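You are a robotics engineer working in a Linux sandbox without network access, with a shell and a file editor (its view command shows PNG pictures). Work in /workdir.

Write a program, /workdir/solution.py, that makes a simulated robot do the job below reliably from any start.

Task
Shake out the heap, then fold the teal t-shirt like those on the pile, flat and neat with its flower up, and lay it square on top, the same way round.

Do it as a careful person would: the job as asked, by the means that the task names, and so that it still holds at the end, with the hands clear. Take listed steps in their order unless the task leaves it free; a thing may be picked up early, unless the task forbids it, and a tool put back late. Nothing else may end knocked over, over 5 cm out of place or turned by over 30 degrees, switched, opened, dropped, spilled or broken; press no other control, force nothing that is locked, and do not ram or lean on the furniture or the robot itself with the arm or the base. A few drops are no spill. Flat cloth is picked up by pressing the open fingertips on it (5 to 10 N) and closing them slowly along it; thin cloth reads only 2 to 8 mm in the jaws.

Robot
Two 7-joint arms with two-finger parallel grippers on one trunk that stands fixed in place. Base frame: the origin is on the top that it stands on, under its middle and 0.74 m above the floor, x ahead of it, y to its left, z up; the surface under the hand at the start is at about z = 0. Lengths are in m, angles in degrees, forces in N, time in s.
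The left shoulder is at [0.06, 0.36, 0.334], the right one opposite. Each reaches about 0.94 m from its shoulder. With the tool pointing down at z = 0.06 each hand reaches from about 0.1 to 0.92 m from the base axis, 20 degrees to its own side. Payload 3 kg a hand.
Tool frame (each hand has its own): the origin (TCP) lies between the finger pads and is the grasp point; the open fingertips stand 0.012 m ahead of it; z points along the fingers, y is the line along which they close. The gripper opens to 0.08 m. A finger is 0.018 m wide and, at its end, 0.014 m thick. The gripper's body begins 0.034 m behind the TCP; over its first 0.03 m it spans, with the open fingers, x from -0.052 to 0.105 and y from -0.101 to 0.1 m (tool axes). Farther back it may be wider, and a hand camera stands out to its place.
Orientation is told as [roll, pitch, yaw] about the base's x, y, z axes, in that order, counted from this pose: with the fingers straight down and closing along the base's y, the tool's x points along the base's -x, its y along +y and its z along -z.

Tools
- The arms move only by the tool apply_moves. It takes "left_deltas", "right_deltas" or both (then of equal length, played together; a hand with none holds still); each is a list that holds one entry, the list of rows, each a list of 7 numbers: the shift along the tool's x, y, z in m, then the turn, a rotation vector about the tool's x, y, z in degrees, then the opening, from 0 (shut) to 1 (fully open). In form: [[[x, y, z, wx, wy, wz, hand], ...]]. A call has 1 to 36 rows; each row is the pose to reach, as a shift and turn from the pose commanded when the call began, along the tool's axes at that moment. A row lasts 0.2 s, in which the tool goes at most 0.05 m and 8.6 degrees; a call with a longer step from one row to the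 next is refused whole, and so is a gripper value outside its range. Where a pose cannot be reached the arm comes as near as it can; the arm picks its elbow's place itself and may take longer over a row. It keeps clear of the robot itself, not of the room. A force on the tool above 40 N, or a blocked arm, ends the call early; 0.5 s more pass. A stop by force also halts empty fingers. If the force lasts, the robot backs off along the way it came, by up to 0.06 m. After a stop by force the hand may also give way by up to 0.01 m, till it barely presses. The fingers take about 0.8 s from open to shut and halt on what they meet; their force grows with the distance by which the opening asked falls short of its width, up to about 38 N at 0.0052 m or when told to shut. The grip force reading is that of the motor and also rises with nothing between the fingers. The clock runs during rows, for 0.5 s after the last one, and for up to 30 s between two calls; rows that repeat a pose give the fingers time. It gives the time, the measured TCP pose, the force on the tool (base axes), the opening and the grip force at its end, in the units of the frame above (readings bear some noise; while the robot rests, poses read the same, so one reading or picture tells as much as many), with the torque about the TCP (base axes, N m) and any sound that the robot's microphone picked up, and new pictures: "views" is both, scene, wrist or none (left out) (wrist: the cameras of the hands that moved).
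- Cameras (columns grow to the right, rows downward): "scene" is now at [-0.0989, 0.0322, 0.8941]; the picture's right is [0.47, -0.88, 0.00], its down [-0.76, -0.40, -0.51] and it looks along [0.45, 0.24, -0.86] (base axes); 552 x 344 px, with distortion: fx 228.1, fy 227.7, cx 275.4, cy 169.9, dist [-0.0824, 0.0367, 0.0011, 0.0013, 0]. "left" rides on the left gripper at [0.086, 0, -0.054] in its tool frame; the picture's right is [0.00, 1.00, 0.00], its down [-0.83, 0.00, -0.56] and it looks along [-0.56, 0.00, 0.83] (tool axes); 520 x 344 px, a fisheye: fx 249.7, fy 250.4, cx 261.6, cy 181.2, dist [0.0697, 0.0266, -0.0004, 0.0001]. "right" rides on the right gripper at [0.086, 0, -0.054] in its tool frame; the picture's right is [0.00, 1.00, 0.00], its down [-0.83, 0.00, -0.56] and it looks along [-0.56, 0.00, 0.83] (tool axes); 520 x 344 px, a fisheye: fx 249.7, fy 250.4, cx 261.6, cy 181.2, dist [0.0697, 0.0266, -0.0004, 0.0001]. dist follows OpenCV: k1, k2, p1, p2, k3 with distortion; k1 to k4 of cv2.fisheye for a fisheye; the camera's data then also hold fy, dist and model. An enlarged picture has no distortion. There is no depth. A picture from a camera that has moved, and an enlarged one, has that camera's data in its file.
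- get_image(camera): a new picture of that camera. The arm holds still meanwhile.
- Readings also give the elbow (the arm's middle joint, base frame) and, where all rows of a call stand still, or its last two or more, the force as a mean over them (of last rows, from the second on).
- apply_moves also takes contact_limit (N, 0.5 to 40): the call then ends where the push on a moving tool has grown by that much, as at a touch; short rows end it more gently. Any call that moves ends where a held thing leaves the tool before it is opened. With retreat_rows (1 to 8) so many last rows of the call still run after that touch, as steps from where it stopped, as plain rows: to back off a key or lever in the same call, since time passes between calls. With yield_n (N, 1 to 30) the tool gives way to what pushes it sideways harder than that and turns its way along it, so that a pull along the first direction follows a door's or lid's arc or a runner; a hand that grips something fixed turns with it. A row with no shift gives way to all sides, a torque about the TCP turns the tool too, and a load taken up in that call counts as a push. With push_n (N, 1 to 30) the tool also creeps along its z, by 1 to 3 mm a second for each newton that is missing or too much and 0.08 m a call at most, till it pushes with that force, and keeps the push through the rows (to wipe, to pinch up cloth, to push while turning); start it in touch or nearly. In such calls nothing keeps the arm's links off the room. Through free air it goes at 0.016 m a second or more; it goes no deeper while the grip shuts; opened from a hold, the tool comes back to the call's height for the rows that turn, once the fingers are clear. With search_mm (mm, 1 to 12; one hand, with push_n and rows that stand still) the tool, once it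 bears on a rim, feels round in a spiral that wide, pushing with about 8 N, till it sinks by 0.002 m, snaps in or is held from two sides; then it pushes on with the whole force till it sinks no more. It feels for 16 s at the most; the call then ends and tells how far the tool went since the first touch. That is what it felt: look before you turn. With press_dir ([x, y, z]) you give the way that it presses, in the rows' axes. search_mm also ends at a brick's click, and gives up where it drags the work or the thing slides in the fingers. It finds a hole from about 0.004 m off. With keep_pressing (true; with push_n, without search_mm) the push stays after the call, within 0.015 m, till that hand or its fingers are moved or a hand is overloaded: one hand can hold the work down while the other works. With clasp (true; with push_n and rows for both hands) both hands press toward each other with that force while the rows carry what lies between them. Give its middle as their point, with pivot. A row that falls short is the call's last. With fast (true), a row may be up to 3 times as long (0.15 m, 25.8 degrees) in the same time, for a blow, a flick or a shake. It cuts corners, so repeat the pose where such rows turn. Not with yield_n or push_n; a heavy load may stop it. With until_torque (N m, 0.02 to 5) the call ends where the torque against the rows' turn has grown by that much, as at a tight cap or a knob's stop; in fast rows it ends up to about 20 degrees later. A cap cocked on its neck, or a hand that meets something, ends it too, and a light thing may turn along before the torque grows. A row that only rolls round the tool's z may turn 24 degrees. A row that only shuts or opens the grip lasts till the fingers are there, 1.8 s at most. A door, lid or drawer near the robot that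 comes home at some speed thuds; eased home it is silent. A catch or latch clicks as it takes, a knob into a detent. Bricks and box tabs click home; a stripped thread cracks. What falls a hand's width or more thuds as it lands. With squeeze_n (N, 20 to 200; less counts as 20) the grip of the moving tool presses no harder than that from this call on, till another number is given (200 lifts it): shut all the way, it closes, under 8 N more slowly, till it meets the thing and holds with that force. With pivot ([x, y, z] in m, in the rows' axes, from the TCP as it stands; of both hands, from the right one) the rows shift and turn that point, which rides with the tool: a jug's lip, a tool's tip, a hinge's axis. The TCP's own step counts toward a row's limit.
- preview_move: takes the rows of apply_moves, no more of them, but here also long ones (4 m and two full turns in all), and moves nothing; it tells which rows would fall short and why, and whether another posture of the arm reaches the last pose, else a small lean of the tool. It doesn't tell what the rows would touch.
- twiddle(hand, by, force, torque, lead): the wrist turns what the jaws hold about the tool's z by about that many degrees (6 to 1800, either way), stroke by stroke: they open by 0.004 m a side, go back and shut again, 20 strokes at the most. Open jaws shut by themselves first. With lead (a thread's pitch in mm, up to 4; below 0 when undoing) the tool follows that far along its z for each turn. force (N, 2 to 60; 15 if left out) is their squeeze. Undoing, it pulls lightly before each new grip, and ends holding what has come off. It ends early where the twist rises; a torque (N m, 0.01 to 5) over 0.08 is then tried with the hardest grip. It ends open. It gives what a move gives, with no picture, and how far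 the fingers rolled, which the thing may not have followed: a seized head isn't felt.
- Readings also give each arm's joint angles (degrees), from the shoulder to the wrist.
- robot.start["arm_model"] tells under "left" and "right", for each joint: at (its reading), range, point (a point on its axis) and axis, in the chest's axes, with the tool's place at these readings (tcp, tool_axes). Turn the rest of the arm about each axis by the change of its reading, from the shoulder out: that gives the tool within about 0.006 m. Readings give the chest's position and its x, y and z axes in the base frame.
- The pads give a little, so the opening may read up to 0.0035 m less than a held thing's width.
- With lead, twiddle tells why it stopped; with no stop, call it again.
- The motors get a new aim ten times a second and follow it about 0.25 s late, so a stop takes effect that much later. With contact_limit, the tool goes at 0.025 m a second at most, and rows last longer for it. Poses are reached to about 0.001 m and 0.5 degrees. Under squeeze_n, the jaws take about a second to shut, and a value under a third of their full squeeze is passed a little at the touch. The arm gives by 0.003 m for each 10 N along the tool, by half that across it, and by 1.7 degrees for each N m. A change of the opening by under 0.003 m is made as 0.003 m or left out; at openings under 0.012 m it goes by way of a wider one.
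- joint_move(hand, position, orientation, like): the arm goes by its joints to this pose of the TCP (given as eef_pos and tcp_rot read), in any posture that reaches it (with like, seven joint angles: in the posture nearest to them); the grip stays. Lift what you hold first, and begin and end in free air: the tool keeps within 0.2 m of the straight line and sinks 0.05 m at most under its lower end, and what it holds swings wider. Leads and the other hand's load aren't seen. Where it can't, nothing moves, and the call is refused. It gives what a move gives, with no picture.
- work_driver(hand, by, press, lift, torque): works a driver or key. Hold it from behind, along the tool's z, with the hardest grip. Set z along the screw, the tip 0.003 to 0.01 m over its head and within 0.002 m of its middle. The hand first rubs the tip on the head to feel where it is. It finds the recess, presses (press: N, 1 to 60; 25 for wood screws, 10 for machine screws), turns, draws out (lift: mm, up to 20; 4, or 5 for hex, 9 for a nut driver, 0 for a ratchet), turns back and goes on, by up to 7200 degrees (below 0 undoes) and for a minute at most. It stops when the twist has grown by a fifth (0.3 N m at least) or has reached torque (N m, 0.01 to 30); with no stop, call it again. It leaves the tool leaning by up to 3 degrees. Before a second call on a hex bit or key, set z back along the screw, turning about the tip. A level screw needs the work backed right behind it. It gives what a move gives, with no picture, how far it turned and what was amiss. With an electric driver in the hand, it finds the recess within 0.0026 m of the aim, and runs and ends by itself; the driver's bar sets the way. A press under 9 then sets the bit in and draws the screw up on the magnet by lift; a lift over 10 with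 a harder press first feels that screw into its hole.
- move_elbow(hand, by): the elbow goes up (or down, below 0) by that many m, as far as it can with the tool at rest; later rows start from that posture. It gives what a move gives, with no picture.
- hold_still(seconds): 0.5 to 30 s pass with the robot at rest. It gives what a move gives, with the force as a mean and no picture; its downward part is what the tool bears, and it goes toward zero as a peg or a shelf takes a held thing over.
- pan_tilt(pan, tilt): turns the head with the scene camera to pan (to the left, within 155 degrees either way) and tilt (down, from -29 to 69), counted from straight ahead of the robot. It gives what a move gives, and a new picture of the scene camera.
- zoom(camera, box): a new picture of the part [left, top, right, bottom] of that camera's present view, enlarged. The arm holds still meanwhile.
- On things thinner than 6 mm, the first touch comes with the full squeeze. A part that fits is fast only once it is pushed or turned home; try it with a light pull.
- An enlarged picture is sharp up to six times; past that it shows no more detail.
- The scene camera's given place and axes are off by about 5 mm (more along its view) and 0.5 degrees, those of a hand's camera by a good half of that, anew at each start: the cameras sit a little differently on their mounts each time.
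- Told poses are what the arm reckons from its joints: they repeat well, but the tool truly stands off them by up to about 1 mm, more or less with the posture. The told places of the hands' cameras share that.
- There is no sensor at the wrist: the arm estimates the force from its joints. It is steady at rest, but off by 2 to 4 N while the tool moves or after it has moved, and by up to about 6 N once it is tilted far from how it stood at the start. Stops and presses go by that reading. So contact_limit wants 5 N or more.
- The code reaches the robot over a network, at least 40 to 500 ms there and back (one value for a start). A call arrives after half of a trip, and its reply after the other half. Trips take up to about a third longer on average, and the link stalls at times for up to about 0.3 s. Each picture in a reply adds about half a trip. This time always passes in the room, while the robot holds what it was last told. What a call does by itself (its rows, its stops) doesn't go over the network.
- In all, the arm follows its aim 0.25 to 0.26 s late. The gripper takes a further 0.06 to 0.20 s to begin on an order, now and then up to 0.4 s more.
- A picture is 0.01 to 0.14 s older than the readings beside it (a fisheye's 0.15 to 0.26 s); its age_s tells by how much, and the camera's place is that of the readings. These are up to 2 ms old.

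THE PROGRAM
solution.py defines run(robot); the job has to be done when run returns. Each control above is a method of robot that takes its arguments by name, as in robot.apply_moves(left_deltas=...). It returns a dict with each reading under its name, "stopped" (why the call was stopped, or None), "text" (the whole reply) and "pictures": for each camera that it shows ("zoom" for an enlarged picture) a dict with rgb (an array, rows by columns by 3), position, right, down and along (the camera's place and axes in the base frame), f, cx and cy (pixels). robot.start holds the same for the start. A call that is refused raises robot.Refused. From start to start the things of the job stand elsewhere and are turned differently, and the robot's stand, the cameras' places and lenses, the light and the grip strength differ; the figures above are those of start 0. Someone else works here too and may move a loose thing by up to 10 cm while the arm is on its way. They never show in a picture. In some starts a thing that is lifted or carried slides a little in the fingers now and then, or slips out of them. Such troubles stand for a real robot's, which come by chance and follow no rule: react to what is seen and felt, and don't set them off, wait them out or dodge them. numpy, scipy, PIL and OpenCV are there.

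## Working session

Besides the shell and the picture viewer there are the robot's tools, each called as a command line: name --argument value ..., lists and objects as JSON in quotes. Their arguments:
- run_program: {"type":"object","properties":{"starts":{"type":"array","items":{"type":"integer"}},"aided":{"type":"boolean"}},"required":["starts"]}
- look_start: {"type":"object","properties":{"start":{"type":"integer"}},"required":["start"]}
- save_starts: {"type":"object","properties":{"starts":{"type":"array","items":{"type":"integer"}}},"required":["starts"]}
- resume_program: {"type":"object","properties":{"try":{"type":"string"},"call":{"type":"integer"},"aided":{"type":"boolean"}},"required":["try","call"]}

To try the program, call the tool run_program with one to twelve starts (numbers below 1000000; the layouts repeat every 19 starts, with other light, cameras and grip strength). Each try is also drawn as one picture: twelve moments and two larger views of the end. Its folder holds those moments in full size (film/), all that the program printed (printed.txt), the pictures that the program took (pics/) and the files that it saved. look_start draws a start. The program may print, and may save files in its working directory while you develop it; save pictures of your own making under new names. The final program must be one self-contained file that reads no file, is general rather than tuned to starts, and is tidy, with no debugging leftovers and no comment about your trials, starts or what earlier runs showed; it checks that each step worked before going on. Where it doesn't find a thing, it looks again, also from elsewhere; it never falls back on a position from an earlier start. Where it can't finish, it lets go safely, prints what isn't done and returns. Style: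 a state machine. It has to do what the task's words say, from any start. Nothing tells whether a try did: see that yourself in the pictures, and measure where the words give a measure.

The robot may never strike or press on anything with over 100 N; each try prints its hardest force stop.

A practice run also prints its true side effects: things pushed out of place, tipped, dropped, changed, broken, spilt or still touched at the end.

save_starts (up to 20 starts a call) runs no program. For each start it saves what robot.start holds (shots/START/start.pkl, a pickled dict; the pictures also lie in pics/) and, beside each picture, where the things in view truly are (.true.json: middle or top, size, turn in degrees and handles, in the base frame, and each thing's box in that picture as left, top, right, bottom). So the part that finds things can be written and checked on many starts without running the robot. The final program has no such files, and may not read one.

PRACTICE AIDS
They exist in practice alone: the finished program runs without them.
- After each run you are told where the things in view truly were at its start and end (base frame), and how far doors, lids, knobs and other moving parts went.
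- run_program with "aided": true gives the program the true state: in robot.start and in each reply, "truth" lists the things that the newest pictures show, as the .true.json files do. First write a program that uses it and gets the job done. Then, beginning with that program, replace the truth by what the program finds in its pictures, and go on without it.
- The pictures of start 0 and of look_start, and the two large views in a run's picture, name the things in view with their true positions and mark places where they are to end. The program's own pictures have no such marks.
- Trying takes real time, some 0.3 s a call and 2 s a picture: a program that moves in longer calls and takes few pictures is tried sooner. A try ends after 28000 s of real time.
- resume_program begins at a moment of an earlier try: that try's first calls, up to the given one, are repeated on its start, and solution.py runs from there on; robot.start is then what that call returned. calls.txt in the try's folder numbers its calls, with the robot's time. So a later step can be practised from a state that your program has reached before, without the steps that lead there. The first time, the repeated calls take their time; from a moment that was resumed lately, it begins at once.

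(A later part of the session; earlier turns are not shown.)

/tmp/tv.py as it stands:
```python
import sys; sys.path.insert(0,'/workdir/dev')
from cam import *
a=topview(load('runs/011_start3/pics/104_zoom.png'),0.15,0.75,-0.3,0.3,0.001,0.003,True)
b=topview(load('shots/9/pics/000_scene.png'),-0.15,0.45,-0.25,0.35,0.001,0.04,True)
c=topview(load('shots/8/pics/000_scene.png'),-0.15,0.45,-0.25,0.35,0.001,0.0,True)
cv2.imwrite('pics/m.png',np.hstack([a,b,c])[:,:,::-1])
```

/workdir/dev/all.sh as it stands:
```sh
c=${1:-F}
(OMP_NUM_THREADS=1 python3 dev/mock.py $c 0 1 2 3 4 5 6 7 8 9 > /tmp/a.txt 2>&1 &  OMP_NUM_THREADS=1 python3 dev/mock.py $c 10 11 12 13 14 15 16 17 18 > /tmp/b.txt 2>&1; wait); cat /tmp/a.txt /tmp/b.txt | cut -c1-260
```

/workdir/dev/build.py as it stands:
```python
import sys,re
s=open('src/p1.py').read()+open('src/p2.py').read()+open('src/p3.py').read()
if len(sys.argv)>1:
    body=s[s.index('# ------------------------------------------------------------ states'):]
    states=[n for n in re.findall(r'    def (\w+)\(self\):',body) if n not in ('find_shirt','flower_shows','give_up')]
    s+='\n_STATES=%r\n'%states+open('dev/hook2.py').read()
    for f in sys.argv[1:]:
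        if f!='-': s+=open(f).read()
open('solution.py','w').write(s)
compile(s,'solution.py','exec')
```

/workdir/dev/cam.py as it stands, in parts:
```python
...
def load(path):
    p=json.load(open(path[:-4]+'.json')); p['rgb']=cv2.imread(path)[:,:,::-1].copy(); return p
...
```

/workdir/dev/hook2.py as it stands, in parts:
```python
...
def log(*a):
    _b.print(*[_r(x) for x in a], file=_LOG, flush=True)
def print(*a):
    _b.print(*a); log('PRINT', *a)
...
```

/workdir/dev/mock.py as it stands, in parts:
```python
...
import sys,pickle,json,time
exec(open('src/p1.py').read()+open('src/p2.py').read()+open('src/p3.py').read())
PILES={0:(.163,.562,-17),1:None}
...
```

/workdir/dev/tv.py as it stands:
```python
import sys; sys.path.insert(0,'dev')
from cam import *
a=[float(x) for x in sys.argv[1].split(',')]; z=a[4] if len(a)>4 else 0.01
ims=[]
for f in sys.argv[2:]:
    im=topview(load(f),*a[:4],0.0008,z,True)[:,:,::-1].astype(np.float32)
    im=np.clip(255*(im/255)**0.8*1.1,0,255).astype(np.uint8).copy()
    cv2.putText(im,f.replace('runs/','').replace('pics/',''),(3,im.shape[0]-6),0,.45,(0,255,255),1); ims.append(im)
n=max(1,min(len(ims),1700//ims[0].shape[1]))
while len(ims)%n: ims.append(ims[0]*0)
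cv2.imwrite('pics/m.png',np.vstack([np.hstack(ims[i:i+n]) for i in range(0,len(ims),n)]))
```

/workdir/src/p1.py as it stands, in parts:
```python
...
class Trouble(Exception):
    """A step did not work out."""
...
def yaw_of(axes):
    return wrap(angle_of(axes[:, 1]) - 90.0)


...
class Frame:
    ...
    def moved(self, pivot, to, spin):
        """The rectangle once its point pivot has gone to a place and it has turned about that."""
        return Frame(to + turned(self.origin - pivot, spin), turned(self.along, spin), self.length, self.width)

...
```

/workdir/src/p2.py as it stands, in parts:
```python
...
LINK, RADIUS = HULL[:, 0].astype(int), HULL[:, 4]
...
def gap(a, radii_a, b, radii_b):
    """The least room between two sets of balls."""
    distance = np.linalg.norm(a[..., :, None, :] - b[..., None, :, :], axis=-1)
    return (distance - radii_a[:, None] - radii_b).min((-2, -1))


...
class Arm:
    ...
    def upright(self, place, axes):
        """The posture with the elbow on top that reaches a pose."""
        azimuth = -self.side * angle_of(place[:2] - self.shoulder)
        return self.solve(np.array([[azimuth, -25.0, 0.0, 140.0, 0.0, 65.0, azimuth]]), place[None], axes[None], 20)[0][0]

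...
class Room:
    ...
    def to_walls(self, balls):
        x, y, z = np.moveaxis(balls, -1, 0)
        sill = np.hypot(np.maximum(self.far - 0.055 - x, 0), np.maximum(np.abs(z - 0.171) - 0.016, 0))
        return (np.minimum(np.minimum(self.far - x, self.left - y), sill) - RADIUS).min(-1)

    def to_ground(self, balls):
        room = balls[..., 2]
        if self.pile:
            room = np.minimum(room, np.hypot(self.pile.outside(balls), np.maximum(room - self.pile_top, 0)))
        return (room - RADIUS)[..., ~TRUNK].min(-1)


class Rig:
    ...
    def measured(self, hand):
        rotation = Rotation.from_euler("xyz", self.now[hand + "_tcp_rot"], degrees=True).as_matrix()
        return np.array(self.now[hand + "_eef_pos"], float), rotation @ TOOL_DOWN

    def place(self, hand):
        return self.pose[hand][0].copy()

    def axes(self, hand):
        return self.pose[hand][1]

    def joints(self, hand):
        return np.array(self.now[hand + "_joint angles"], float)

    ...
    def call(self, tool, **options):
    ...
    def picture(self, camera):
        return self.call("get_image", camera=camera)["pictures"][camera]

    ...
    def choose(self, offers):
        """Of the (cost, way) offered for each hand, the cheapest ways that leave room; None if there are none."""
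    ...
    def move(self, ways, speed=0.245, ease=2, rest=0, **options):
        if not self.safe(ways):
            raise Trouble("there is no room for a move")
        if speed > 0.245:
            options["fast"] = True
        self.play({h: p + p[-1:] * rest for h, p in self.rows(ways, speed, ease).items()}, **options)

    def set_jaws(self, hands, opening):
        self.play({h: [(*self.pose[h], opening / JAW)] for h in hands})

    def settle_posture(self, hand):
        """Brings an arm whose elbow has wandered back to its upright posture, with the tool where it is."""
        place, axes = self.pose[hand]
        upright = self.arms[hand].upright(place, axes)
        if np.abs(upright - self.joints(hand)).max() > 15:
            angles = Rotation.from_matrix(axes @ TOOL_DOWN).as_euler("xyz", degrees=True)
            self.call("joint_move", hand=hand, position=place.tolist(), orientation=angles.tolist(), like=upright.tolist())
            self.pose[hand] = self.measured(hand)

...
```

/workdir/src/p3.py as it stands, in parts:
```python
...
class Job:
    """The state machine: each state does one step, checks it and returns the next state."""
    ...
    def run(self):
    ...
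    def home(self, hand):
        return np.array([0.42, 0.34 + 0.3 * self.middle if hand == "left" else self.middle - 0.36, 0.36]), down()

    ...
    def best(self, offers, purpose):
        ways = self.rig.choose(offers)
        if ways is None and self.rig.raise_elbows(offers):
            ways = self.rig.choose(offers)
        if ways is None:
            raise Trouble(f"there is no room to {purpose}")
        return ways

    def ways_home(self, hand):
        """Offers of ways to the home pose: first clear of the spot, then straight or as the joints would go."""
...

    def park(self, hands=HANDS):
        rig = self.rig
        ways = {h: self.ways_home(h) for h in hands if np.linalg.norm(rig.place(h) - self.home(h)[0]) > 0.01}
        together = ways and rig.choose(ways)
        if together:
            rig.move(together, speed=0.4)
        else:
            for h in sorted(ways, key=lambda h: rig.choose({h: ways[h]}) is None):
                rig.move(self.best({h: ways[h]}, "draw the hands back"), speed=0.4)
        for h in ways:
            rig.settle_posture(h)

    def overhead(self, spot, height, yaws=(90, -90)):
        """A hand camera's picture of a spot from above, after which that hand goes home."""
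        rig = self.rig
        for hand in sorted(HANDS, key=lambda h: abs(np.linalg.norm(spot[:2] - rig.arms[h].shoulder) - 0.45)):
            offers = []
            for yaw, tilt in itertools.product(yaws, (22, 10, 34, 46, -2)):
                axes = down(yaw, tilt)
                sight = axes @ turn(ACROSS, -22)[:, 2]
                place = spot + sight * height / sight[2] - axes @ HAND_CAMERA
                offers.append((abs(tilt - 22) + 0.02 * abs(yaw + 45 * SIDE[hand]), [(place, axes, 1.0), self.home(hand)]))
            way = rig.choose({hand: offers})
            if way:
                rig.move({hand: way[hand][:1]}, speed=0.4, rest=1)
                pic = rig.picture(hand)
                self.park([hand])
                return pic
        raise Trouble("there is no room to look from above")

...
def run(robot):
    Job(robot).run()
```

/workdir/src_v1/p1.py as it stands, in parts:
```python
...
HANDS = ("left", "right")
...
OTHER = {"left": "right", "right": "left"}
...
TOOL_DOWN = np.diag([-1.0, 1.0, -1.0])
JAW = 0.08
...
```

```bash
cd /workdir; for n in 7 12; do OMP_NUM_THREADS=1 python3 dev/mock.py Fv $n 2>&1 | cut -c1-280 | tail -22; echo; done; python3 - <<'EOF'
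import pickle
for n in range(19):
    s=pickle.load(open(f'shots/{n}/start.pkl','rb')); print(n,[(s[h+'_eef_pos'],[round(x) for x in s[h+'_joint angles']]) for h in ('left','right')])
EOF
```

```text
grab cpu 0.7 sim 12 {'miss': -0.001, 'arms': 0.056, 'wall': 0.053, 'gnd': 0.09, 'own': 0.182}
hang cpu 0.1 sim 6 {'miss': -0.001, 'arms': 0.059, 'wall': 0.059, 'gnd': 0.107, 'own': 0.238}
take_lowest cpu 0.2 sim 7 {'miss': -0.001, 'arms': 0.145, 'wall': 0.061, 'gnd': 0.284, 'own': 0.212}
pass_over cpu 0.1 sim 8 {'miss': -0.001, 'arms': 0.155, 'wall': 0.054, 'gnd': 0.311, 'own': 0.214}
take_lowest cpu 0.2 sim 6 {'miss': -0.001, 'arms': 0.145, 'wall': 0.054, 'gnd': 0.213, 'own': 0.212}
   release spread_by_corners [('left', [0.29, 0.055, 0.025], 78, 24), ('right', [0.29, -0.425, 0.025], -74, 36)]
spread_by_corners cpu 0.7 sim 14 {'miss': -0.002, 'arms': 0.249, 'wall': 0.049, 'gnd': 0.012, 'own': 0.112}
examine cpu 0.2 sim 5 {'miss': -0.0, 'arms': 0.17, 'wall': 0.049, 'gnd': 0.359, 'own': 0.215}
   release spread_by_sleeves [('left', [0.26, 0.02, 0.025], -1, 12), ('right', [0.26, -0.39, 0.025], -5, 43)]
spread_by_sleeves cpu 1.0 sim 18 {'miss': -0.001, 'arms': 0.157, 'wall': 0.052, 'gnd': 0.005, 'own': 0.081}
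examine cpu 0.2 sim 5 {'miss': -0.0, 'arms': 0.165, 'wall': 0.049, 'gnd': 0.359, 'own': 0.211}
spread_by_hem cpu 0.3 sim 12 {'miss': -0.001, 'arms': 0.047, 'wall': 0.054, 'gnd': 0.047, 'own': 0.18}
   release turn_round [('left', [0.295, -0.035, 0.025], 67, 24), ('right', [0.555, -0.035, 0.025], 89, 25)]
   why unreachable 3
   why left ok 0 / 27 best -0.013 cost 12.0 {'wall': (-0.013, 19), 'own': (0.098, 8), 'mast': (0.15, 0), 'gnd': (0.193, 0)} of 20 [0.326 0.157 0.194]
   why unreachable 0
   why right ok 21 / 27 best 0.041 cost 16.970562748477143 {'wall': (0.021, 0), 'own': (0.119, 11), 'mast': (0.333, 6), 'gnd': (0.252, 0)} of 20 [ 0.427 -0.273  0.194]
   why unreachable 3
   why left ok 0 / 27 best -0.015 cost 12.0 {'wall': (-0.015, 16), 'own': (0.098, 7), 'mast': (0.15, 0), 'gnd': (0.193, 0)} of 17 [0.326 0.157 0.194]
   why unreachable 3
   why left ok 0 / 27 best -0.015 cost 12.0 {'wall': (-0.015, 16), 'own': (0.098, 7), 'mast': (0.15, 0), 'gnd': (0.193, 0)} of 17 [0.326 0.157 0.194]
7 F TROUBLE in turn_round there is no room to draw the hands back ['turn_round:1242', 'lay:973', 'let_go:131', 'let_go:950', 'park:855', 'best:826']

   why unreachable 0
   why left ok 0 / 27 best -0.006 cost 18.0 {'wall': (-0.006, 17), 'own': (0.172, 17), 'mast': (0.311, 0), 'gnd': (1.016, 5)} of 18 [0.482 0.174 0.324]
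   why unreachable 0
   why right ok 24 / 27 best 0.116 cost 25.0 {'wall': (0.116, 17), 'own': (0.178, 17), 'mast': (0.362, 17), 'gnd': (1.134, 0)} of 18 [ 0.417 -0.418  0.535]
   why unreachable 0
   why left ok 0 / 27 best -0.006 cost 18.0 {'wall': (-0.006, 17), 'own': (0.172, 17), 'mast': (0.311, 0), 'gnd': (1.016, 5)} of 18 [0.482 0.174 0.324]
   why unreachable 0
   why left ok 0 / 27 best -0.006 cost 18.0 {'wall': (-0.006, 17), 'own': (0.172, 17), 'mast': (0.311, 0), 'gnd': (1.016, 5)} of 18 [0.482 0.174 0.324]
12 F TROUBLE in survey there is no room to draw the hands back ['survey:993', 'park:855', 'best:826']

0 [([0.3348, 0.495, 0.3457], [-27, -46, 1, 157, 1, 69, -27]), ([0.5237, 0.0773, 0.2697], [-4, 30, 56, 102, -27, 63, 60])]
1 [([0.4122, 0.5331, 0.3744], [-27, -29, 1, 141, 0, 68, -26]), ([0.6174, 0.0361, 0.2942], [32, 26, 4, 88, -2, 66, 37])]
2 [([0.445, 0.5033, 0.3611], [-17, -25, -3, 140, -1, 65, -19]), ([0.6946, -0.3603, 0.2408], [-1, 20, 1, 105, 0, 55, 0])]
3 [([0.4295, 0.4603, 0.3456], [-14, -30, -1, 146, 0, 64, -15]), ([0.5221, 0.017, 0.371], [35, 7, 5, 104, -1, 69, 40])]
4 [([0.3995, 0.47, 0.3749], [-16, -36, -1, 146, -1, 70, -17]), ([0.529, 0.0502, 0.3127], [37, 14, 4, 103, -1, 63, 42])]
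5 [([0.4843, 0.465, 0.3001], [-14, -17, 0, 142, 0, 55, -14]), ([0.4847, 0.0073, 0.3633], [36, 1, 5, 112, 0, 66, 41])]
6 [([0.6065, -0.0181, 0.3031], [34, 22, 1, 93, 0, 65, 35]), ([0.6943, -0.3594, 0.3033], [0, 16, 0, 101, 0, 62, 0])]
7 [([0.5473, -0.0514, 0.3093], [37, 17, 4, 100, -1, 64, 41]), ([0.3729, -0.5588, 0.2885], [-34, -28, 1, 154, 1, 55, -33])]
8 [([0.4486, 0.5001, 0.3392], [-20, -24, 0, 142, 0, 62, -20]), ([0.6363, 0.0149, 0.3421], [30, 25, 4, 82, -2, 73, 34])]
9 [([0.5506, -0.1011, 0.2792], [12, 30, 38, 92, -20, 65, 55]), ([0.3059, -0.4355, 0.3223], [9, -62, -23, 165, -21, 75, 3])]
10 [([0.5891, -0.0998, 0.271], [38, 30, 4, 85, -2, 65, 42]), ([0.4117, -0.508, 0.3629], [-21, -31, -2, 144, -1, 66, -22])]
11 [([0.4063, 0.5229, 0.2782], [-27, -25, 2, 153, 1, 52, -26]), ([0.5714, 0.0481, 0.3473], [35, 18, 4, 92, -2, 70, 40])]
12 [([0.485, -0.0115, 0.3035], [37, 4, 4, 117, 0, 58, 42]), ([0.4157, -0.4378, 0.343], [-12, -34, 0, 149, 0, 64, -12])]
13 [([0.4349, 0.5087, 0.2966], [-22, -23, 0, 148, 0, 55, -22]), ([0.6002, 0.0046, 0.3578], [30, 18, 5, 91, -2, 71, 35])]
14 [([0.6079, -0.067, 0.2658], [35, 29, 4, 87, -2, 64, 39]), ([0.3734, -0.4101, 0.3448], [-9, -43, 0, 156, 0, 68, -9])]
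15 [([0.4307, 0.5201, 0.3608], [-21, -27, -2, 141, -1, 65, -23]), ([0.4844, 0.0239, 0.3508], [38, 3, 4, 111, 0, 65, 42])]
16 [([0.5475, -0.0277, 0.3625], [34, 12, 5, 98, -1, 69, 39]), ([0.4006, -0.4362, 0.372], [-12, -38, 0, 148, 0, 70, -12])]
17 [([0.3441, 0.5238, 0.3001], [-33, -39, 3, 159, 2, 59, -32]), ([0.6117, 0.0104, 0.3296], [30, 21, 4, 91, -2, 69, 35])]
18 [([0.4575, 0.4918, 0.3058], [-18, -20, 0, 144, 0, 56, -18]), ([0.4844, -0.0164, 0.3465], [34, -1, 5, 117, 0, 64, 39])]
```

```bash
cd /workdir; python3 - <<'EOF'
p=open('src/p2.py').read()
a=p.index("    def settle_posture(self, hand):")
p=p[:a]+'''    def clear_swing(self, hand, goal):
        """Whether an arm has room to go by its joints to a posture."""
        balls = self.arms[hand].balls(np.linspace(self.joints(hand), goal, 16))
        other = self.arms[OTHER[hand]].balls(self.joints(OTHER[hand])[None])
        rooms = np.array([self.room.to_walls(balls) - 0.01, self.room.to_ground(balls), gap(balls, RADIUS, other, RADIUS) - 0.02])
        return bool((rooms > np.minimum(rooms[:, :1] - 0.002, 0)).all())

    def swing(self, hand, place, axes):
        """Brings an arm by its joints to the upright posture for a pose, if there is room; tells whether it is there."""
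        goal = self.arms[hand].upright(place, axes)
        if np.abs(goal - self.joints(hand)).max() < 15 and np.linalg.norm(place - self.place(hand)) < 0.01:
            return True
        if not self.clear_swing(hand, goal):
            return False
        angles = Rotation.from_matrix(axes @ TOOL_DOWN).as_euler("xyz", degrees=True)
        self.call("joint_move", hand=hand, position=place.tolist(), orientation=angles.tolist(), like=goal.tolist())
        self.pose[hand] = self.measured(hand)
        return True

    def raise_elbows(self, hands):
        """Brings wandered elbows back to the top with the tools at rest; tells whether any was moved."""
        raised = False
        for hand in hands:
            goal = self.arms[hand].upright(*self.pose[hand])
            if np.abs(goal - self.joints(hand)).max() > 12 and self.clear_swing(hand, goal):
                self.call("move_elbow", hand=hand, by=0.3)
                raised = True
        return raised
'''
open('src/p2.py','w').write(p)
p=open('src/p3.py').read()
a=p.index("    def park(self"); b=p.index("    def overhead(")
p=p[:a]+'''    def park(self, hands=HANDS):
        """Brings the hands home: together if they can, else one by one, else by their joints from part of the way."""
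        rig = self.rig
        away = [h for h in hands if np.linalg.norm(rig.place(h) - self.home(h)[0]) > 0.01]
        together = away and rig.choose({h: self.ways_home(h) for h in away})
        if together:
            rig.move(together, speed=0.4)
        else:
            for hand in sorted(away, key=lambda h: rig.choose({h: self.ways_home(h)}) is None):
                offers = self.ways_home(hand)
                way = rig.choose({hand: offers})
                rig.move(way or self.best({hand: [(cost, w[:3]) for cost, w in offers]}, "draw a hand back"), speed=0.4)
                if not rig.swing(hand, *self.home(hand)) and not way:
                    raise Trouble("there is no room to bring a hand home")
        for hand in away:
            rig.swing(hand, *self.home(hand))
            if rig.grip[hand] < 1.0:
                rig.set_jaws([hand], JAW)

'''+p[b:]
open('src/p3.py','w').write(p)
EOF
sh dev/all.sh
```

```text
0 F ok t=251 calls=134 middle=0.00 top=0.041 {'arms': (0.031, 'fold_side'), 'wall': (0.022, 'fold_side'), 'gnd': (0.012, 'spread_by_corners'), 'own': (0.043, 'turn_round'), 'miss': (-0.002, 'fold_side')}
1 F ok t=246 calls=132 middle=0.00 top=0.040 {'arms': (0.036, 'spread_by_hem'), 'wall': (0.023, 'fold_side'), 'gnd': (0.012, 'spread_by_corners'), 'own': (0.042, 'turn_round'), 'miss': (-0.002, 'fold_side')}
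2 F ok t=242 calls=128 middle=0.00 top=0.040 {'arms': (0.032, 'fold_side'), 'wall': (0.027, 'spread_by_hem'), 'gnd': (0.015, 'lay_face_down'), 'own': (0.042, 'turn_round'), 'miss': (-0.002, 'pass_over')}
3 F ok t=245 calls=131 middle=0.00 top=0.040 {'arms': (0.037, 'fold_side'), 'wall': (0.027, 'spread_by_hem'), 'gnd': (0.015, 'lay_face_down'), 'own': (0.042, 'turn_round'), 'miss': (-0.002, 'fold_half')}
4 F ok t=257 calls=141 middle=0.00 top=0.041 {'arms': (0.027, 'fold_half'), 'wall': (0.011, 'fold_half'), 'gnd': (0.007, 'lay_face_down'), 'own': (0.044, 'turn_round'), 'miss': (-0.002, 'fold_half')}
5 F ok t=240 calls=128 middle=0.00 top=0.040 {'arms': (0.036, 'spread_by_hem'), 'wall': (0.023, 'fold_side'), 'gnd': (0.015, 'lay_face_down'), 'own': (0.042, 'turn_round'), 'miss': (-0.002, 'fold_side')}
6 F ok t=260 calls=136 middle=-0.15 top=0.041 {'arms': (0.033, 'fold_side'), 'wall': (0.01, 'survey'), 'gnd': (0.004, 'turn_round'), 'own': (0.021, 'fold_side'), 'miss': (-0.002, 'spread_by_hem')}
7 F ok t=258 calls=134 middle=-0.18 top=0.041 {'arms': (0.04, 'turn_round'), 'wall': (0.016, 'survey'), 'gnd': (0.005, 'spread_by_sleeves'), 'own': (0.053, 'tow'), 'miss': (-0.002, 'fold_half')}
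8 F ok t=238 calls=126 middle=0.00 top=0.041 {'arms': (0.027, 'fold_half'), 'wall': (-0.006, 'survey'), 'gnd': (0.007, 'lay_face_down'), 'own': (0.044, 'turn_round'), 'miss': (-0.002, 'fold_half')}
9 F ok t=249 calls=130 middle=-0.14 top=0.041 {'arms': (0.034, 'spread_by_hem'), 'wall': (0.021, 'tow'), 'gnd': (0.006, 'spread_by_hem'), 'own': (0.051, 'tow'), 'miss': (-0.002, 'fold_half')}
10 F ok t=268 calls=143 middle=-0.19 top=0.041 {'arms': (0.033, 'fold_side'), 'wall': (0.011, 'survey'), 'gnd': (0.005, 'fold_side'), 'own': (0.015, 'fold_side'), 'miss': (-0.002, 'fold_half')}
11 F ok t=241 calls=131 middle=0.00 top=0.041 {'arms': (0.032, 'fold_side'), 'wall': (0.027, 'spread_by_hem'), 'gnd': (0.012, 'spread_by_corners'), 'own': (0.043, 'turn_round'), 'miss': (-0.002, 'examine')}
12 F ok t=255 calls=133 middle=-0.15 top=0.040 {'arms': (0.032, 'fold_side'), 'wall': (0.023, 'fold_side'), 'gnd': (0.005, 'turn_round'), 'own': (0.04, 'tow'), 'miss': (-0.002, 'lay_face_down')}
13 F ok t=247 calls=132 middle=0.00 top=0.040 {'arms': (0.036, 'spread_by_hem'), 'wall': (0.023, 'fold_side'), 'gnd': (0.012, 'spread_by_corners'), 'own': (0.042, 'turn_round'), 'miss': (-0.002, 'fold_side')}
14 F ok t=257 calls=135 middle=-0.16 top=0.041 {'arms': (0.033, 'fold_side'), 'wall': (0.015, 'survey'), 'gnd': (0.002, 'turn_round'), 'own': (0.055, 'tow'), 'miss': (-0.002, 'grab')}
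15 F ok t=267 calls=144 middle=0.00 top=0.040 {'arms': (0.027, 'fold_half'), 'wall': (0.016, 'fold_half'), 'gnd': (0.009, 'spread_by_corners'), 'own': (0.039, 'tow'), 'miss': (-0.002, 'fold_side')}
16 F ok t=269 calls=144 middle=-0.19 top=0.040 {'arms': (0.031, 'fold_side'), 'wall': (0.019, 'survey'), 'gnd': (0.003, 'fold_side'), 'own': (0.021, 'fold_side'), 'miss': (-0.002, 'spread_by_hem')}
17 F ok t=249 calls=131 middle=0.00 top=0.041 {'arms': (0.027, 'fold_half'), 'wall': (0.016, 'fold_half'), 'gnd': (0.009, 'fold_half'), 'own': (0.071, 'turn_round'), 'miss': (-0.002, 'fold_side')}
18 F ok t=247 calls=133 middle=0.00 top=0.041 {'arms': (0.031, 'fold_side'), 'wall': (0.022, 'fold_side'), 'gnd': (0.015, 'lay_face_down'), 'own': (0.043, 'turn_round'), 'miss': (-0.002, 'fold_side')}
```

```bash
cd /workdir; cat > dev/stop.py <<'EOF'
def _stop(self):
    self.rig.picture('scene')
    return None
Job.recover = _stop
_hem = Job.hem_from_head
def _hem2(self):
    r = _hem(self); log('   hem_from_head', r); return r
Job.hem_from_head = _hem2
_let = Job.let_go
def _let2(self, hands, *a, **k):
    log('   let_go', {h: (self.rig.place(h), yaw_of(self.rig.axes(h)), self.rig.axes(h)[:, 2]) for h in hands})
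    return _let(self, hands, *a, **k)
Job.let_go = _let2
_pinch = Job.pinch
def _pinch2(self, ways, *a, **k):
    log('   pinch', {h: (w[1][0], yaw_of(w[1][1]), w[1][1][:, 2]) for h, w in ways.items()})
    return _pinch(self, ways, *a, **k)
Job.pinch = _pinch2
EOF
sed -i "s/('find_shirt','flower_shows','give_up')/('find_shirt','hem_from_head','give_up','goal')/" dev/build.py; python3 dev/build.py dev/stop.py
```

```text
(no output)
```

run_program --starts '[3,8,6,1]' --aided true

```text
start 3: the program ran to its end; ended at 290 s after 120 calls; force stops 1, the hardest at 40 N; side effects: tee is still touched; picture: runs/019_start3/film.png
truly, at the start (base frame, m): teal t-shirt middle [0.206, 0.091, 0.032], its own corners (two of the hem, then the upper outer ends) [[0.285, 0.095, 0.001], [0.213, 0.086, 0.001], [0.157, 0.189, 0.001], [0.261, 0.014, 0.001]], the middle of its top edge [0.122, 0.113, 0.005], 21% lying open; purple cloth middle [0.518, 0.683, 0.016], its own corners [[0.483, 0.795, 0.001], [0.429, 0.661, 0.013], [0.491, 0.526, 0.022], [0.628, 0.707, 0.001]], 37% lying open; folded teal t-shirt middle [0.182, 0.556, 0.031], turned -100.0 degrees; folded teal t-shirt middle [0.192, 0.553, 0.01], turned -102.0 degrees
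truly, at the end (base frame, m): teal t-shirt middle [0.516, -0.013, 0.007], its own corners (two of the hem, then the upper outer ends) [[0.67, 0.111, 0.012], [0.679, -0.109, 0.01], [0.411, -0.182, 0.016], [0.393, 0.203, 0.009]], the middle of its top edge [0.32, -0.033, 0.006], 76% lying open
truly, parts that move: window handle turns from 0 (shut) to 90 (open) degrees: 0 at the start, 0 to 0 on the way, 0 at the end
lay_face_down: a move was stopped (stopped in row 18 (right hand): the force on the tool passed its limit at 40 N (the readings are from after the stop); the commanded pose is now the measured one)
The shirt lies folded on the pile.

start 8: the program ran to its end; ended at 180 s after 85 calls; force stops 0; side effects: none; picture: runs/019_start8/film.png
truly, at the start (base frame, m): teal t-shirt middle [0.106, 0.091, 0.032], its own corners (two of the hem, then the upper outer ends) [[0.185, 0.095, 0.001], [0.113, 0.086, 0.001], [0.057, 0.189, 0.001], [0.161, 0.014, 0.001]], the middle of its top edge [0.022, 0.113, 0.005], 21% lying open; purple cloth middle [0.417, 0.684, 0.016], its own corners [[0.383, 0.796, 0.001], [0.329, 0.661, 0.013], [0.391, 0.526, 0.022], [0.528, 0.707, 0.001]], 37% lying open; folded teal t-shirt middle [0.181, 0.567, 0.031], turned -86.0 degrees; folded teal t-shirt middle [0.193, 0.573, 0.01], turned -89.0 degrees
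truly, at the end (base frame, m): teal t-shirt middle [0.374, 0.005, 0.008], its own corners (two of the hem, then the upper outer ends) [[0.594, 0.075, 0.01], [0.592, -0.071, 0.021], [0.26, -0.017, 0.019], [0.264, 0.07, 0.021]], the middle of its top edge [0.178, 0.004, 0.003], 50% lying open; window handle middle [0.679, -0.093, 0.587], turned to 0.0 degrees (shut 0.0, open 90.0)
truly, parts that move: window handle turns from 0 (shut) to 90 (open) degrees: 0 at the start, 0 to 0 on the way, 0 at the end
fold_side: a side fold is not straight
The shirt lies folded on the pile.

start 6: the program ran to its end; ended at 77 s after 44 calls; force stops 1, the hardest at 40 N; side effects: tee pile is still touched; tee is still touched; picture: runs/019_start6/film.png
truly, at the start (base frame, m): teal t-shirt middle [0.212, -0.191, 0.032], its own corners (two of the hem, then the upper outer ends) [[0.133, -0.195, 0.001], [0.205, -0.186, 0.001], [0.261, -0.289, 0.001], [0.157, -0.114, 0.001]], the middle of its top edge [0.296, -0.213, 0.005], 20% lying open
truly, at the end (base frame, m): teal t-shirt middle [0.377, -0.149, 0.014], its own corners (two of the hem, then the upper outer ends) [[0.478, -0.124, 0.008], [0.315, 0.124, 0.052], [0.561, -0.024, 0.002], [0.311, -0.417, 0.047]], the middle of its top edge [0.481, -0.272, 0.002], 59% lying open; folded teal t-shirt middle [0.214, 0.164, 0.01], turned -101.0 degrees; folded teal t-shirt middle [0.196, 0.17, 0.03], turned -100.0 degrees; purple cloth middle [0.518, 0.383, 0.016], its own corners [[0.483, 0.495, 0.001], [0.429, 0.361, 0.013], [0.491, 0.226, 0.022], [0.628, 0.407, 0.001]], 37% lying open
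truly, parts that move: window handle turns from 0 (shut) to 90 (open) degrees: 0 at the start, 0 to 0 on the way, 0 at the end
spread_by_corners: a move was stopped (stopped in row 13 (left hand): the force on the tool passed its limit at 40 N (the readings are from after the stop); the commanded pose is now the measured one)
The shirt lies folded on the pile.

start 1: the program ran to its end; ended at 182 s after 87 calls; force stops 0; side effects: none; picture: runs/019_start1/film.png
truly, at the start (base frame, m): teal t-shirt middle [0.209, 0.113, 0.035], its own corners (two of the hem, then the upper outer ends) [[0.216, 0.157, 0.001], [0.236, 0.107, 0.002], [0.219, -0.002, 0.001], [0.151, 0.153, 0.001]], the middle of its top edge [0.208, 0.084, 0.056], 18% lying open; folded teal t-shirt middle [0.249, 0.513, 0.031], turned -102.0 degrees; folded teal t-shirt middle [0.258, 0.511, 0.01], turned -104.0 degrees; purple cloth middle [0.517, 0.684, 0.016], its own corners [[0.483, 0.796, 0.001], [0.429, 0.661, 0.013], [0.491, 0.526, 0.022], [0.628, 0.707, 0.001]], 37% lying open
truly, at the end (base frame, m): teal t-shirt middle [0.478, 0.018, 0.007], its own corners (two of the hem, then the upper outer ends) [[0.701, 0.136, 0.002], [0.684, -0.077, 0.014], [0.384, -0.051, 0.027], [0.398, 0.142, 0.001]], the middle of its top edge [0.281, -0.012, 0.002], 68% lying open; folded teal t-shirt middle [0.249, 0.513, 0.031], turned -102.0 degrees; folded teal t-shirt middle [0.258, 0.511, 0.01], turned -104.0 degrees
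truly, parts that move: window handle turns from 0 (shut) to 90 (open) degrees: 0 at the start, 0 to 0 on the way, 0 at the end
fold_side: a side fold is not straight
The shirt lies folded on the pile.
```

```bash
cd /workdir; cat > dev/lg.sh <<'EOF'
# usage: lg.sh run [from-state-regex] ; brief log without plain moves
grep -v TRUE runs/$1/log.txt | grep -v -E "^#[0-9]+ (apply|joint|move_)[^!]*$" | cut -c1-${2:-230}
EOF
sh dev/lg.sh 019_start3; grep -v TRUE runs/019_start3/log.txt | tail -6 | cut -c1-250
```

```text
STATE survey after call 0 wall 0
   table_edges [0.75, 0.85]
   table_edges [0.75, 0.85]
   as_folded [None, None, 0.0, 0.025]
   as_folded [None, None, 0.0, 0.005]
   as_folded [None, None, 0.0, 0.025]
   as_folded [None, None, 0.0, 0.006]
   as_folded [None, None, 0.0, 0.006]
   as_folded [None, None, 0.0, 0.005]
   as_folded [None, None, 0.0, 0.025]
   as_folded [None, None, 0.0, 0.025]
   as_folded ['Frame([0.073, 0.573] -9deg 0.218x0.180)', [0.138, 0.562], 39.38, 0.036]
   as_folded ['Frame([0.073, 0.573] -9deg 0.218x0.180)', [0.138, 0.562], 39.38, 0.036]
   as_folded [None, [0.138, 0.566], 37.315, 0.037]
   as_folded ['Frame([0.075, 0.576] -10deg 0.223x0.180)', [0.138, 0.566], 39.948, 0.036]
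   as_folded ['Frame([0.075, 0.576] -10deg 0.223x0.180)', [0.138, 0.566], 39.948, 0.036]
   as_folded ['Frame([0.073, 0.575] -10deg 0.216x0.180)', [0.138, 0.563], 40.047, 0.035]
   as_folded ['Frame([0.073, 0.575] -10deg 0.216x0.180)', [0.138, 0.563], 40.047, 0.035]
STATE grab after call 16 wall 29
STATE hang after call 24 wall 73
STATE take_lowest after call 27 wall 143
   lowest_tip [0.518, 0.066, 0.441]
STATE pass_over after call 33 wall 215
STATE take_lowest after call 36 wall 286
   lowest_tip [0.504, -0.018, 0.332]
STATE spread_by_corners after call 42 wall 341
   let_go {'left': [[0.29, 0.249, 0.025], 78.926, [-0.462, 0.012, -0.887]], 'right': [[0.29, -0.249, 0.025], -81.18, [-0.513, -0.152, -0.845]]}
STATE examine after call 48 wall 412
   as_body [None, 'flower', 1.03, 'area', 0.047]
STATE spread_by_sleeves after call 51 wall 418
   pinch {'left': [[0.267, 0.207, 0.015], 0.0, [-0.5, 0.0, -0.866]], 'right': [[0.376, -0.055, 0.012], 0.0, [0.0, 0.0, -1.0]]}
   let_go {'left': [[0.26, 0.167, 0.025], -2.08, [-0.395, 0.187, -0.899]], 'right': [[0.26, -0.167, 0.025], 2.166, [-0.395, -0.186, -0.9]]}
STATE examine after call 59 wall 590
   as_body [None, 'flower', 33.975, 'area', 0.109]
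STATE spread_by_sleeves after call 62 wall 597
   pinch {'left': [[0.57, 0.028, 0.012], 0.0, [0.0, 0.0, -1.0]], 'right': [[0.268, -0.166, 0.015], 0.0, [-0.5, 0.0, -0.866]]}
   let_go {'left': [[0.26, 0.204, 0.025], -5.23, [-0.42, 0.358, -0.834]], 'right': [[0.26, -0.204, 0.025], 3.39, [-0.48, -0.219, -0.849]]}
STATE examine after call 70 wall 751
   as_body [None, 'flower', 0.0, 'area', 0.086]
STATE spread_by_sleeves after call 73 wall 758
   pinch {'left': [[0.261, 0.217, 0.015], 0.0, [-0.643, 0.0, -0.766]], 'right': [[0.513, -0.065, 0.012], 0.0, [0.0, 0.0, -1.0]]}
   let_go {'left': [[0.26, 0.205, 0.025], -4.816, [-0.422, 0.358, -0.833]], 'right': [[0.26, -0.205, 0.025], 3.45, [-0.482, -0.219, -0.848]]}
STATE examine after call 81 wall 933
   as_body ['Frame([0.519, -0.001] 178deg 0.340x0.302)', 'flower', 0.0, 'area', 0.097]
STATE spread_by_hem after call 84 wall 941
   as_body ['Frame([0.519, -0.001] 178deg 0.340x0.302)', 'flower', 0.0, 'area', 0.097]
   pinch {'left': [[0.488, 0.13, 0.012], 3.21, [0.0, 0.0, -1.0]], 'right': [[0.503, -0.132, 0.012], 3.21, [0.0, 0.0, -1.0]]}
STATE lay_face_down after call 89 wall 1043
   let_go {'left': [[0.665, 0.131, 0.025], -5.533, [0.41, -0.394, -0.823]], 'right': [[0.665, -0.131, 0.025], -2.622, [0.419, -0.201, -0.885]]}
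STATE check_flat after call 94 wall 1154
   as_body ['Frame([0.693, -0.008] 177deg 0.440x0.312)', 'flower', 40.935, 'area', 0.135]
STATE spread_by_hem after call 97 wall 1170
   as_body ['Frame([0.694, -0.012] 175deg 0.442x0.312)', 'flower', 40.935, 'area', 0.135]
   pinch {'left': [[0.674, 0.112, 0.014], 1.008, [0.342, 0.006, -0.94]], 'right': [[0.678, -0.128, 0.014], 13.008, [0.333, 0.077, -0.94]]}
STATE turn_round after call 102 wall 1300
   let_go {'left': [[0.31, 0.15, 0.025], 91.881, [0.245, -0.252, -0.936]], 'right': [[0.55, 0.15, 0.025], 102.007, [0.034, 0.0, -0.999]]}
STATE spread_by_hem after call 112 wall 1408
   as_body ['Frame([0.432, 0.168] -93deg 0.379x0.306)', 'flower', 36.771, 'area', 0.117]
   pinch {'left': [[0.547, 0.15, 0.012], -114.636, [0.0, 0.0, -1.0]], 'right': [[0.328, 0.152, 0.014], -114.636, [0.143, 0.311, -0.94]]}
STATE lay_face_down after call 117 wall 1547
#119 apply n=18 t=289.5 w=1634 | l 0.664 0.108 0.023 F 0.8 -2.4 0.3 w 0.0043 q 28 44 -8 107 -84 16 80 | r 0.664 -0.109 0.023 F -1.6 -1.2 3.1 w 0.0040 q 82 77 -64 111 126 55 -23 !! stopped in row 18 (right hand): the force on the t
PRINT lay_face_down: a move was stopped (stopped in row 18 (right hand): the force on the tool passed its limit at 40 N (the readings are from after the stop); the commanded pose is now the measured one)
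PRINT The shirt lies folded on the pile.
#117 apply n=8 t=280.9 w=1547 | l 0.447 0.109 0.538 F 1.6 -1.7 0.0 w 0.0043 q 21 -17 10 106 2 90 6 | r 0.451 -0.110 0.537 F -0.9 1.3 1.8 w 0.0040 q 138 34 -127 104 27 97 33
STATE lay_face_down after call 117 wall 1547
#118 apply n=10 t=284.7 w=1582 | l 0.242 0.109 0.453 F 0.7 -1.3 -0.2 w 0.0043 q 30 -43 23 136 2 92 22 | r 0.246 -0.110 0.454 F -0.5 0.2 2.1 w 0.0040 q 146 80 -145 141 56 118 21
#119 apply n=18 t=289.5 w=1634 | l 0.664 0.108 0.023 F 0.8 -2.4 0.3 w 0.0043 q 28 44 -8 107 -84 16 80 | r 0.664 -0.109 0.023 F -1.6 -1.2 3.1 w 0.0040 q 82 77 -64 111 126 55 -23 !! stopped in row 18 (right hand): the force on the tool passed its limit
PRINT lay_face_down: a move was stopped (stopped in row 18 (right hand): the force on the tool passed its limit at 40 N (the readings are from after the stop); the commanded pose is now the measured one)
PRINT The shirt lies folded on the pile.
```

```bash
cd /workdir; python3 dev/mont.py pics/m.png 5 runs/019_start3/pics/*.png; python3 -c "
from PIL import Image; print(Image.open('pics/m.png').size)"; cat dev/mont.py
```

```text
(2760, 2064)
import sys,cv2,numpy as np,glob
def mont(files,out,cols=3,size=(552,344)):
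    ims=[]
    for f in files:
        im=cv2.resize(cv2.imread(f),size) if isinstance(f,str) else cv2.resize(f,size)
        if isinstance(f,str): cv2.putText(im,'/'.join(f.split('/')[1:]).replace('pics/',''),(3,14),0,.45,(0,255,255),1)
        ims.append(im)
    while len(ims)%cols: ims.append(ims[0]*0)
    cv2.imwrite(out,np.vstack([np.hstack(ims[i:i+cols]) for i in range(0,len(ims),cols)]))
if __name__=='__main__':
    mont(sys.argv[3:],sys.argv[1],int(sys.argv[2]))
```

```bash
cd /workdir; ls runs/019_start3/pics | grep png | tr '\n' ' '; python3 - <<'EOF'
import glob,json,subprocess
fs=[f for f in sorted(glob.glob('runs/019_start3/pics/*.png')) if ('left' in f or 'right' in f) and int(f.split('/')[-1][:3])>=48]
print(fs)
subprocess.run(['python3','dev/tv.py','0.15,0.77,-0.3,0.3']+fs)
EOF
grep -v TRUE runs/019_start3/log.txt | sed -n '/STATE turn_round/,$p' | cut -c1-200
```

```text
000_left.png 000_right.png 000_scene.png 003_scene.png 004_scene.png 006_left.png 010_left.png 013_left.png 017_left.png 019_scene.png 021_right.png 025_right.png 032_scene.png 033_zoom.png 034_left.png 035_left.png 037_zoom.png 044_zoom.png 045_right.png 047_right.png 048_zoom.png 061_left.png 076_left.png 090_left.png 103_left.png 119_left.png 136_left.png 147_scene.png ['runs/019_start3/pics/061_left.png', 'runs/019_start3/pics/076_left.png', 'runs/019_start3/pics/090_left.png', 'runs/019_start3/pics/103_left.png', 'runs/019_start3/pics/119_left.png', 'runs/019_start3/pics/136_left.png']
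STATE turn_round after call 102 wall 1300
#103 apply n=18 t=244.2 w=1338 | l 0.311 -0.170 0.349 F 4.4 -1.1 -0.4 w 0.0040 q -26 -51 80 123 58 54 119 | r 0.551 -0.169 0.351 F -2.6 2.0 1.8 w 0.0036 q 30 -5 -8 122 -2 62 -79
#104 apply n=14 t=247.7 w=1364 | l 0.310 0.153 0.022 F 3.4 -1.7 0.6 w 0.0036 q -46 -53 118 162 132 42 46 | r 0.550 0.148 0.018 F -3.4 -1.3 3.3 w 0.0040 q 48 53 -2 86 0 40 -55
   let_go {'left': [[0.31, 0.15, 0.025], 91.881, [0.245, -0.252, -0.936]], 'right': [[0.55, 0.15, 0.025], 102.007, [0.034, 0.0, -0.999]]}
#105 apply n=1 t=248.9 w=1377 | l 0.310 0.152 0.022 F 2.9 -0.4 1.4 w 0.0392 q -46 -52 118 162 131 42 46 | r 0.550 0.147 0.018 F -1.1 -1.4 -0.1 w 0.0396 q 48 53 -2 87 0 40 -55
#106 apply n=3 t=250.2 w=1384 | l 0.293 0.169 0.087 F 1.0 -1.2 0.2 w 0.0396 q -28 -41 97 170 118 34 52 | r 0.548 0.148 0.089 F -1.3 0.6 1.1 w 0.0400 q 48 44 -1 90 -1 45 -55
#107 apply n=10 t=253.3 w=1390 | l 0.419 0.340 0.358 F 1.0 -1.8 1.1 w 0.0796 q -35 -42 33 147 22 72 -16 | r 0.420 -0.358 0.360 F 0.0 0.2 0.8 w 0.0799 q 22 -37 -19 147 -13 69 12
#108 joint n=0 t=255.4 w=1393 | l 0.420 0.340 0.360 F 0.3 -0.2 1.2 w 0.0796 q 3 -35 0 148 0 67 3
#109 joint n=0 t=256.9 w=1395 | r 0.420 -0.360 0.360 F 2.0 0.4 1.5 w 0.0799 q 0 -35 -0 148 0 67 0
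#110 apply n=8 t=260.0 w=1401 | l 0.460 -0.050 0.438 F 1.0 -0.2 1.6 w 0.0796 q 28 20 25 76 -11 108 -8
#112 apply n=7 t=263.2 w=1408 | l 0.419 0.339 0.360 F 1.2 -0.3 1.8 w 0.0796 q 2 -35 1 148 1 67 3
STATE spread_by_hem after call 112 wall 1408
   as_body ['Frame([0.432, 0.168] -93deg 0.379x0.306)', 'flower', 36.771, 'area', 0.117]
   pinch {'left': [[0.547, 0.15, 0.012], -114.636, [0.0, 0.0, -1.0]], 'right': [[0.328, 0.152, 0.014], -114.636, [0.143, 0.311, -0.94]]}
#113 apply n=10 t=268.1 w=1418 | l 0.547 0.151 0.082 F 1.2 -1.6 1.1 w 0.0396 q 18 22 5 131 -4 27 -88 | r 0.317 0.130 0.078 F 0.4 -0.7 1.2 w 0.0400 q 100 31 -30 130 74 11 120
#114 apply n=3 t=269.3 w=1424 | l 0.548 0.150 0.020 F 1.3 -0.4 1.1 w 0.0396 q 19 32 4 129 -6 20 -87 | r 0.325 0.148 0.020 F -1.1 -1.1 2.6 w 0.0400 q 95 41 -24 120 86 11 110
#115 apply n=12 t=274.0 w=1475 | l 0.548 0.152 0.015 F -1.3 -0.2 6.6 w 0.0043 q 18 32 4 128 -6 20 -87 | r 0.328 0.151 0.017 F 1.2 -0.4 7.0 w 0.0043 q 94 42 -24 120 85 11 111
#116 apply n=18 t=278.6 w=1523 | l 0.447 0.109 0.537 F 0.2 -1.9 0.4 w 0.0043 q 21 -17 10 106 2 90 6 | r 0.451 -0.109 0.537 F -1.6 -0.4 0.2 w 0.0040 q 138 34 -127 104 27 97 33
#117 apply n=8 t=280.9 w=1547 | l 0.447 0.109 0.538 F 1.6 -1.7 0.0 w 0.0043 q 21 -17 10 106 2 90 6 | r 0.451 -0.110 0.537 F -0.9 1.3 1.8 w 0.0040 q 138 34 -127 104 27 97 33
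STATE lay_face_down after call 117 wall 1547
#118 apply n=10 t=284.7 w=1582 | l 0.242 0.109 0.453 F 0.7 -1.3 -0.2 w 0.0043 q 30 -43 23 136 2 92 22 | r 0.246 -0.110 0.454 F -0.5 0.2 2.1 w 0.0040 q 146 80 -145 141 56 118 21
#119 apply n=18 t=289.5 w=1634 | l 0.664 0.108 0.023 F 0.8 -2.4 0.3 w 0.0043 q 28 44 -8 107 -84 16 80 | r 0.664 -0.109 0.023 F -1.6 -1.2 3.1 w 0.0040 q 82 77 -64 111 126 55 -23 !! stopped in row 18 (r
PRINT lay_face_down: a move was stopped (stopped in row 18 (right hand): the force on the tool passed its limit at 40 N (the readings are from after the stop); the commanded pose is now the measured o
PRINT The shirt lies folded on the pile.
```

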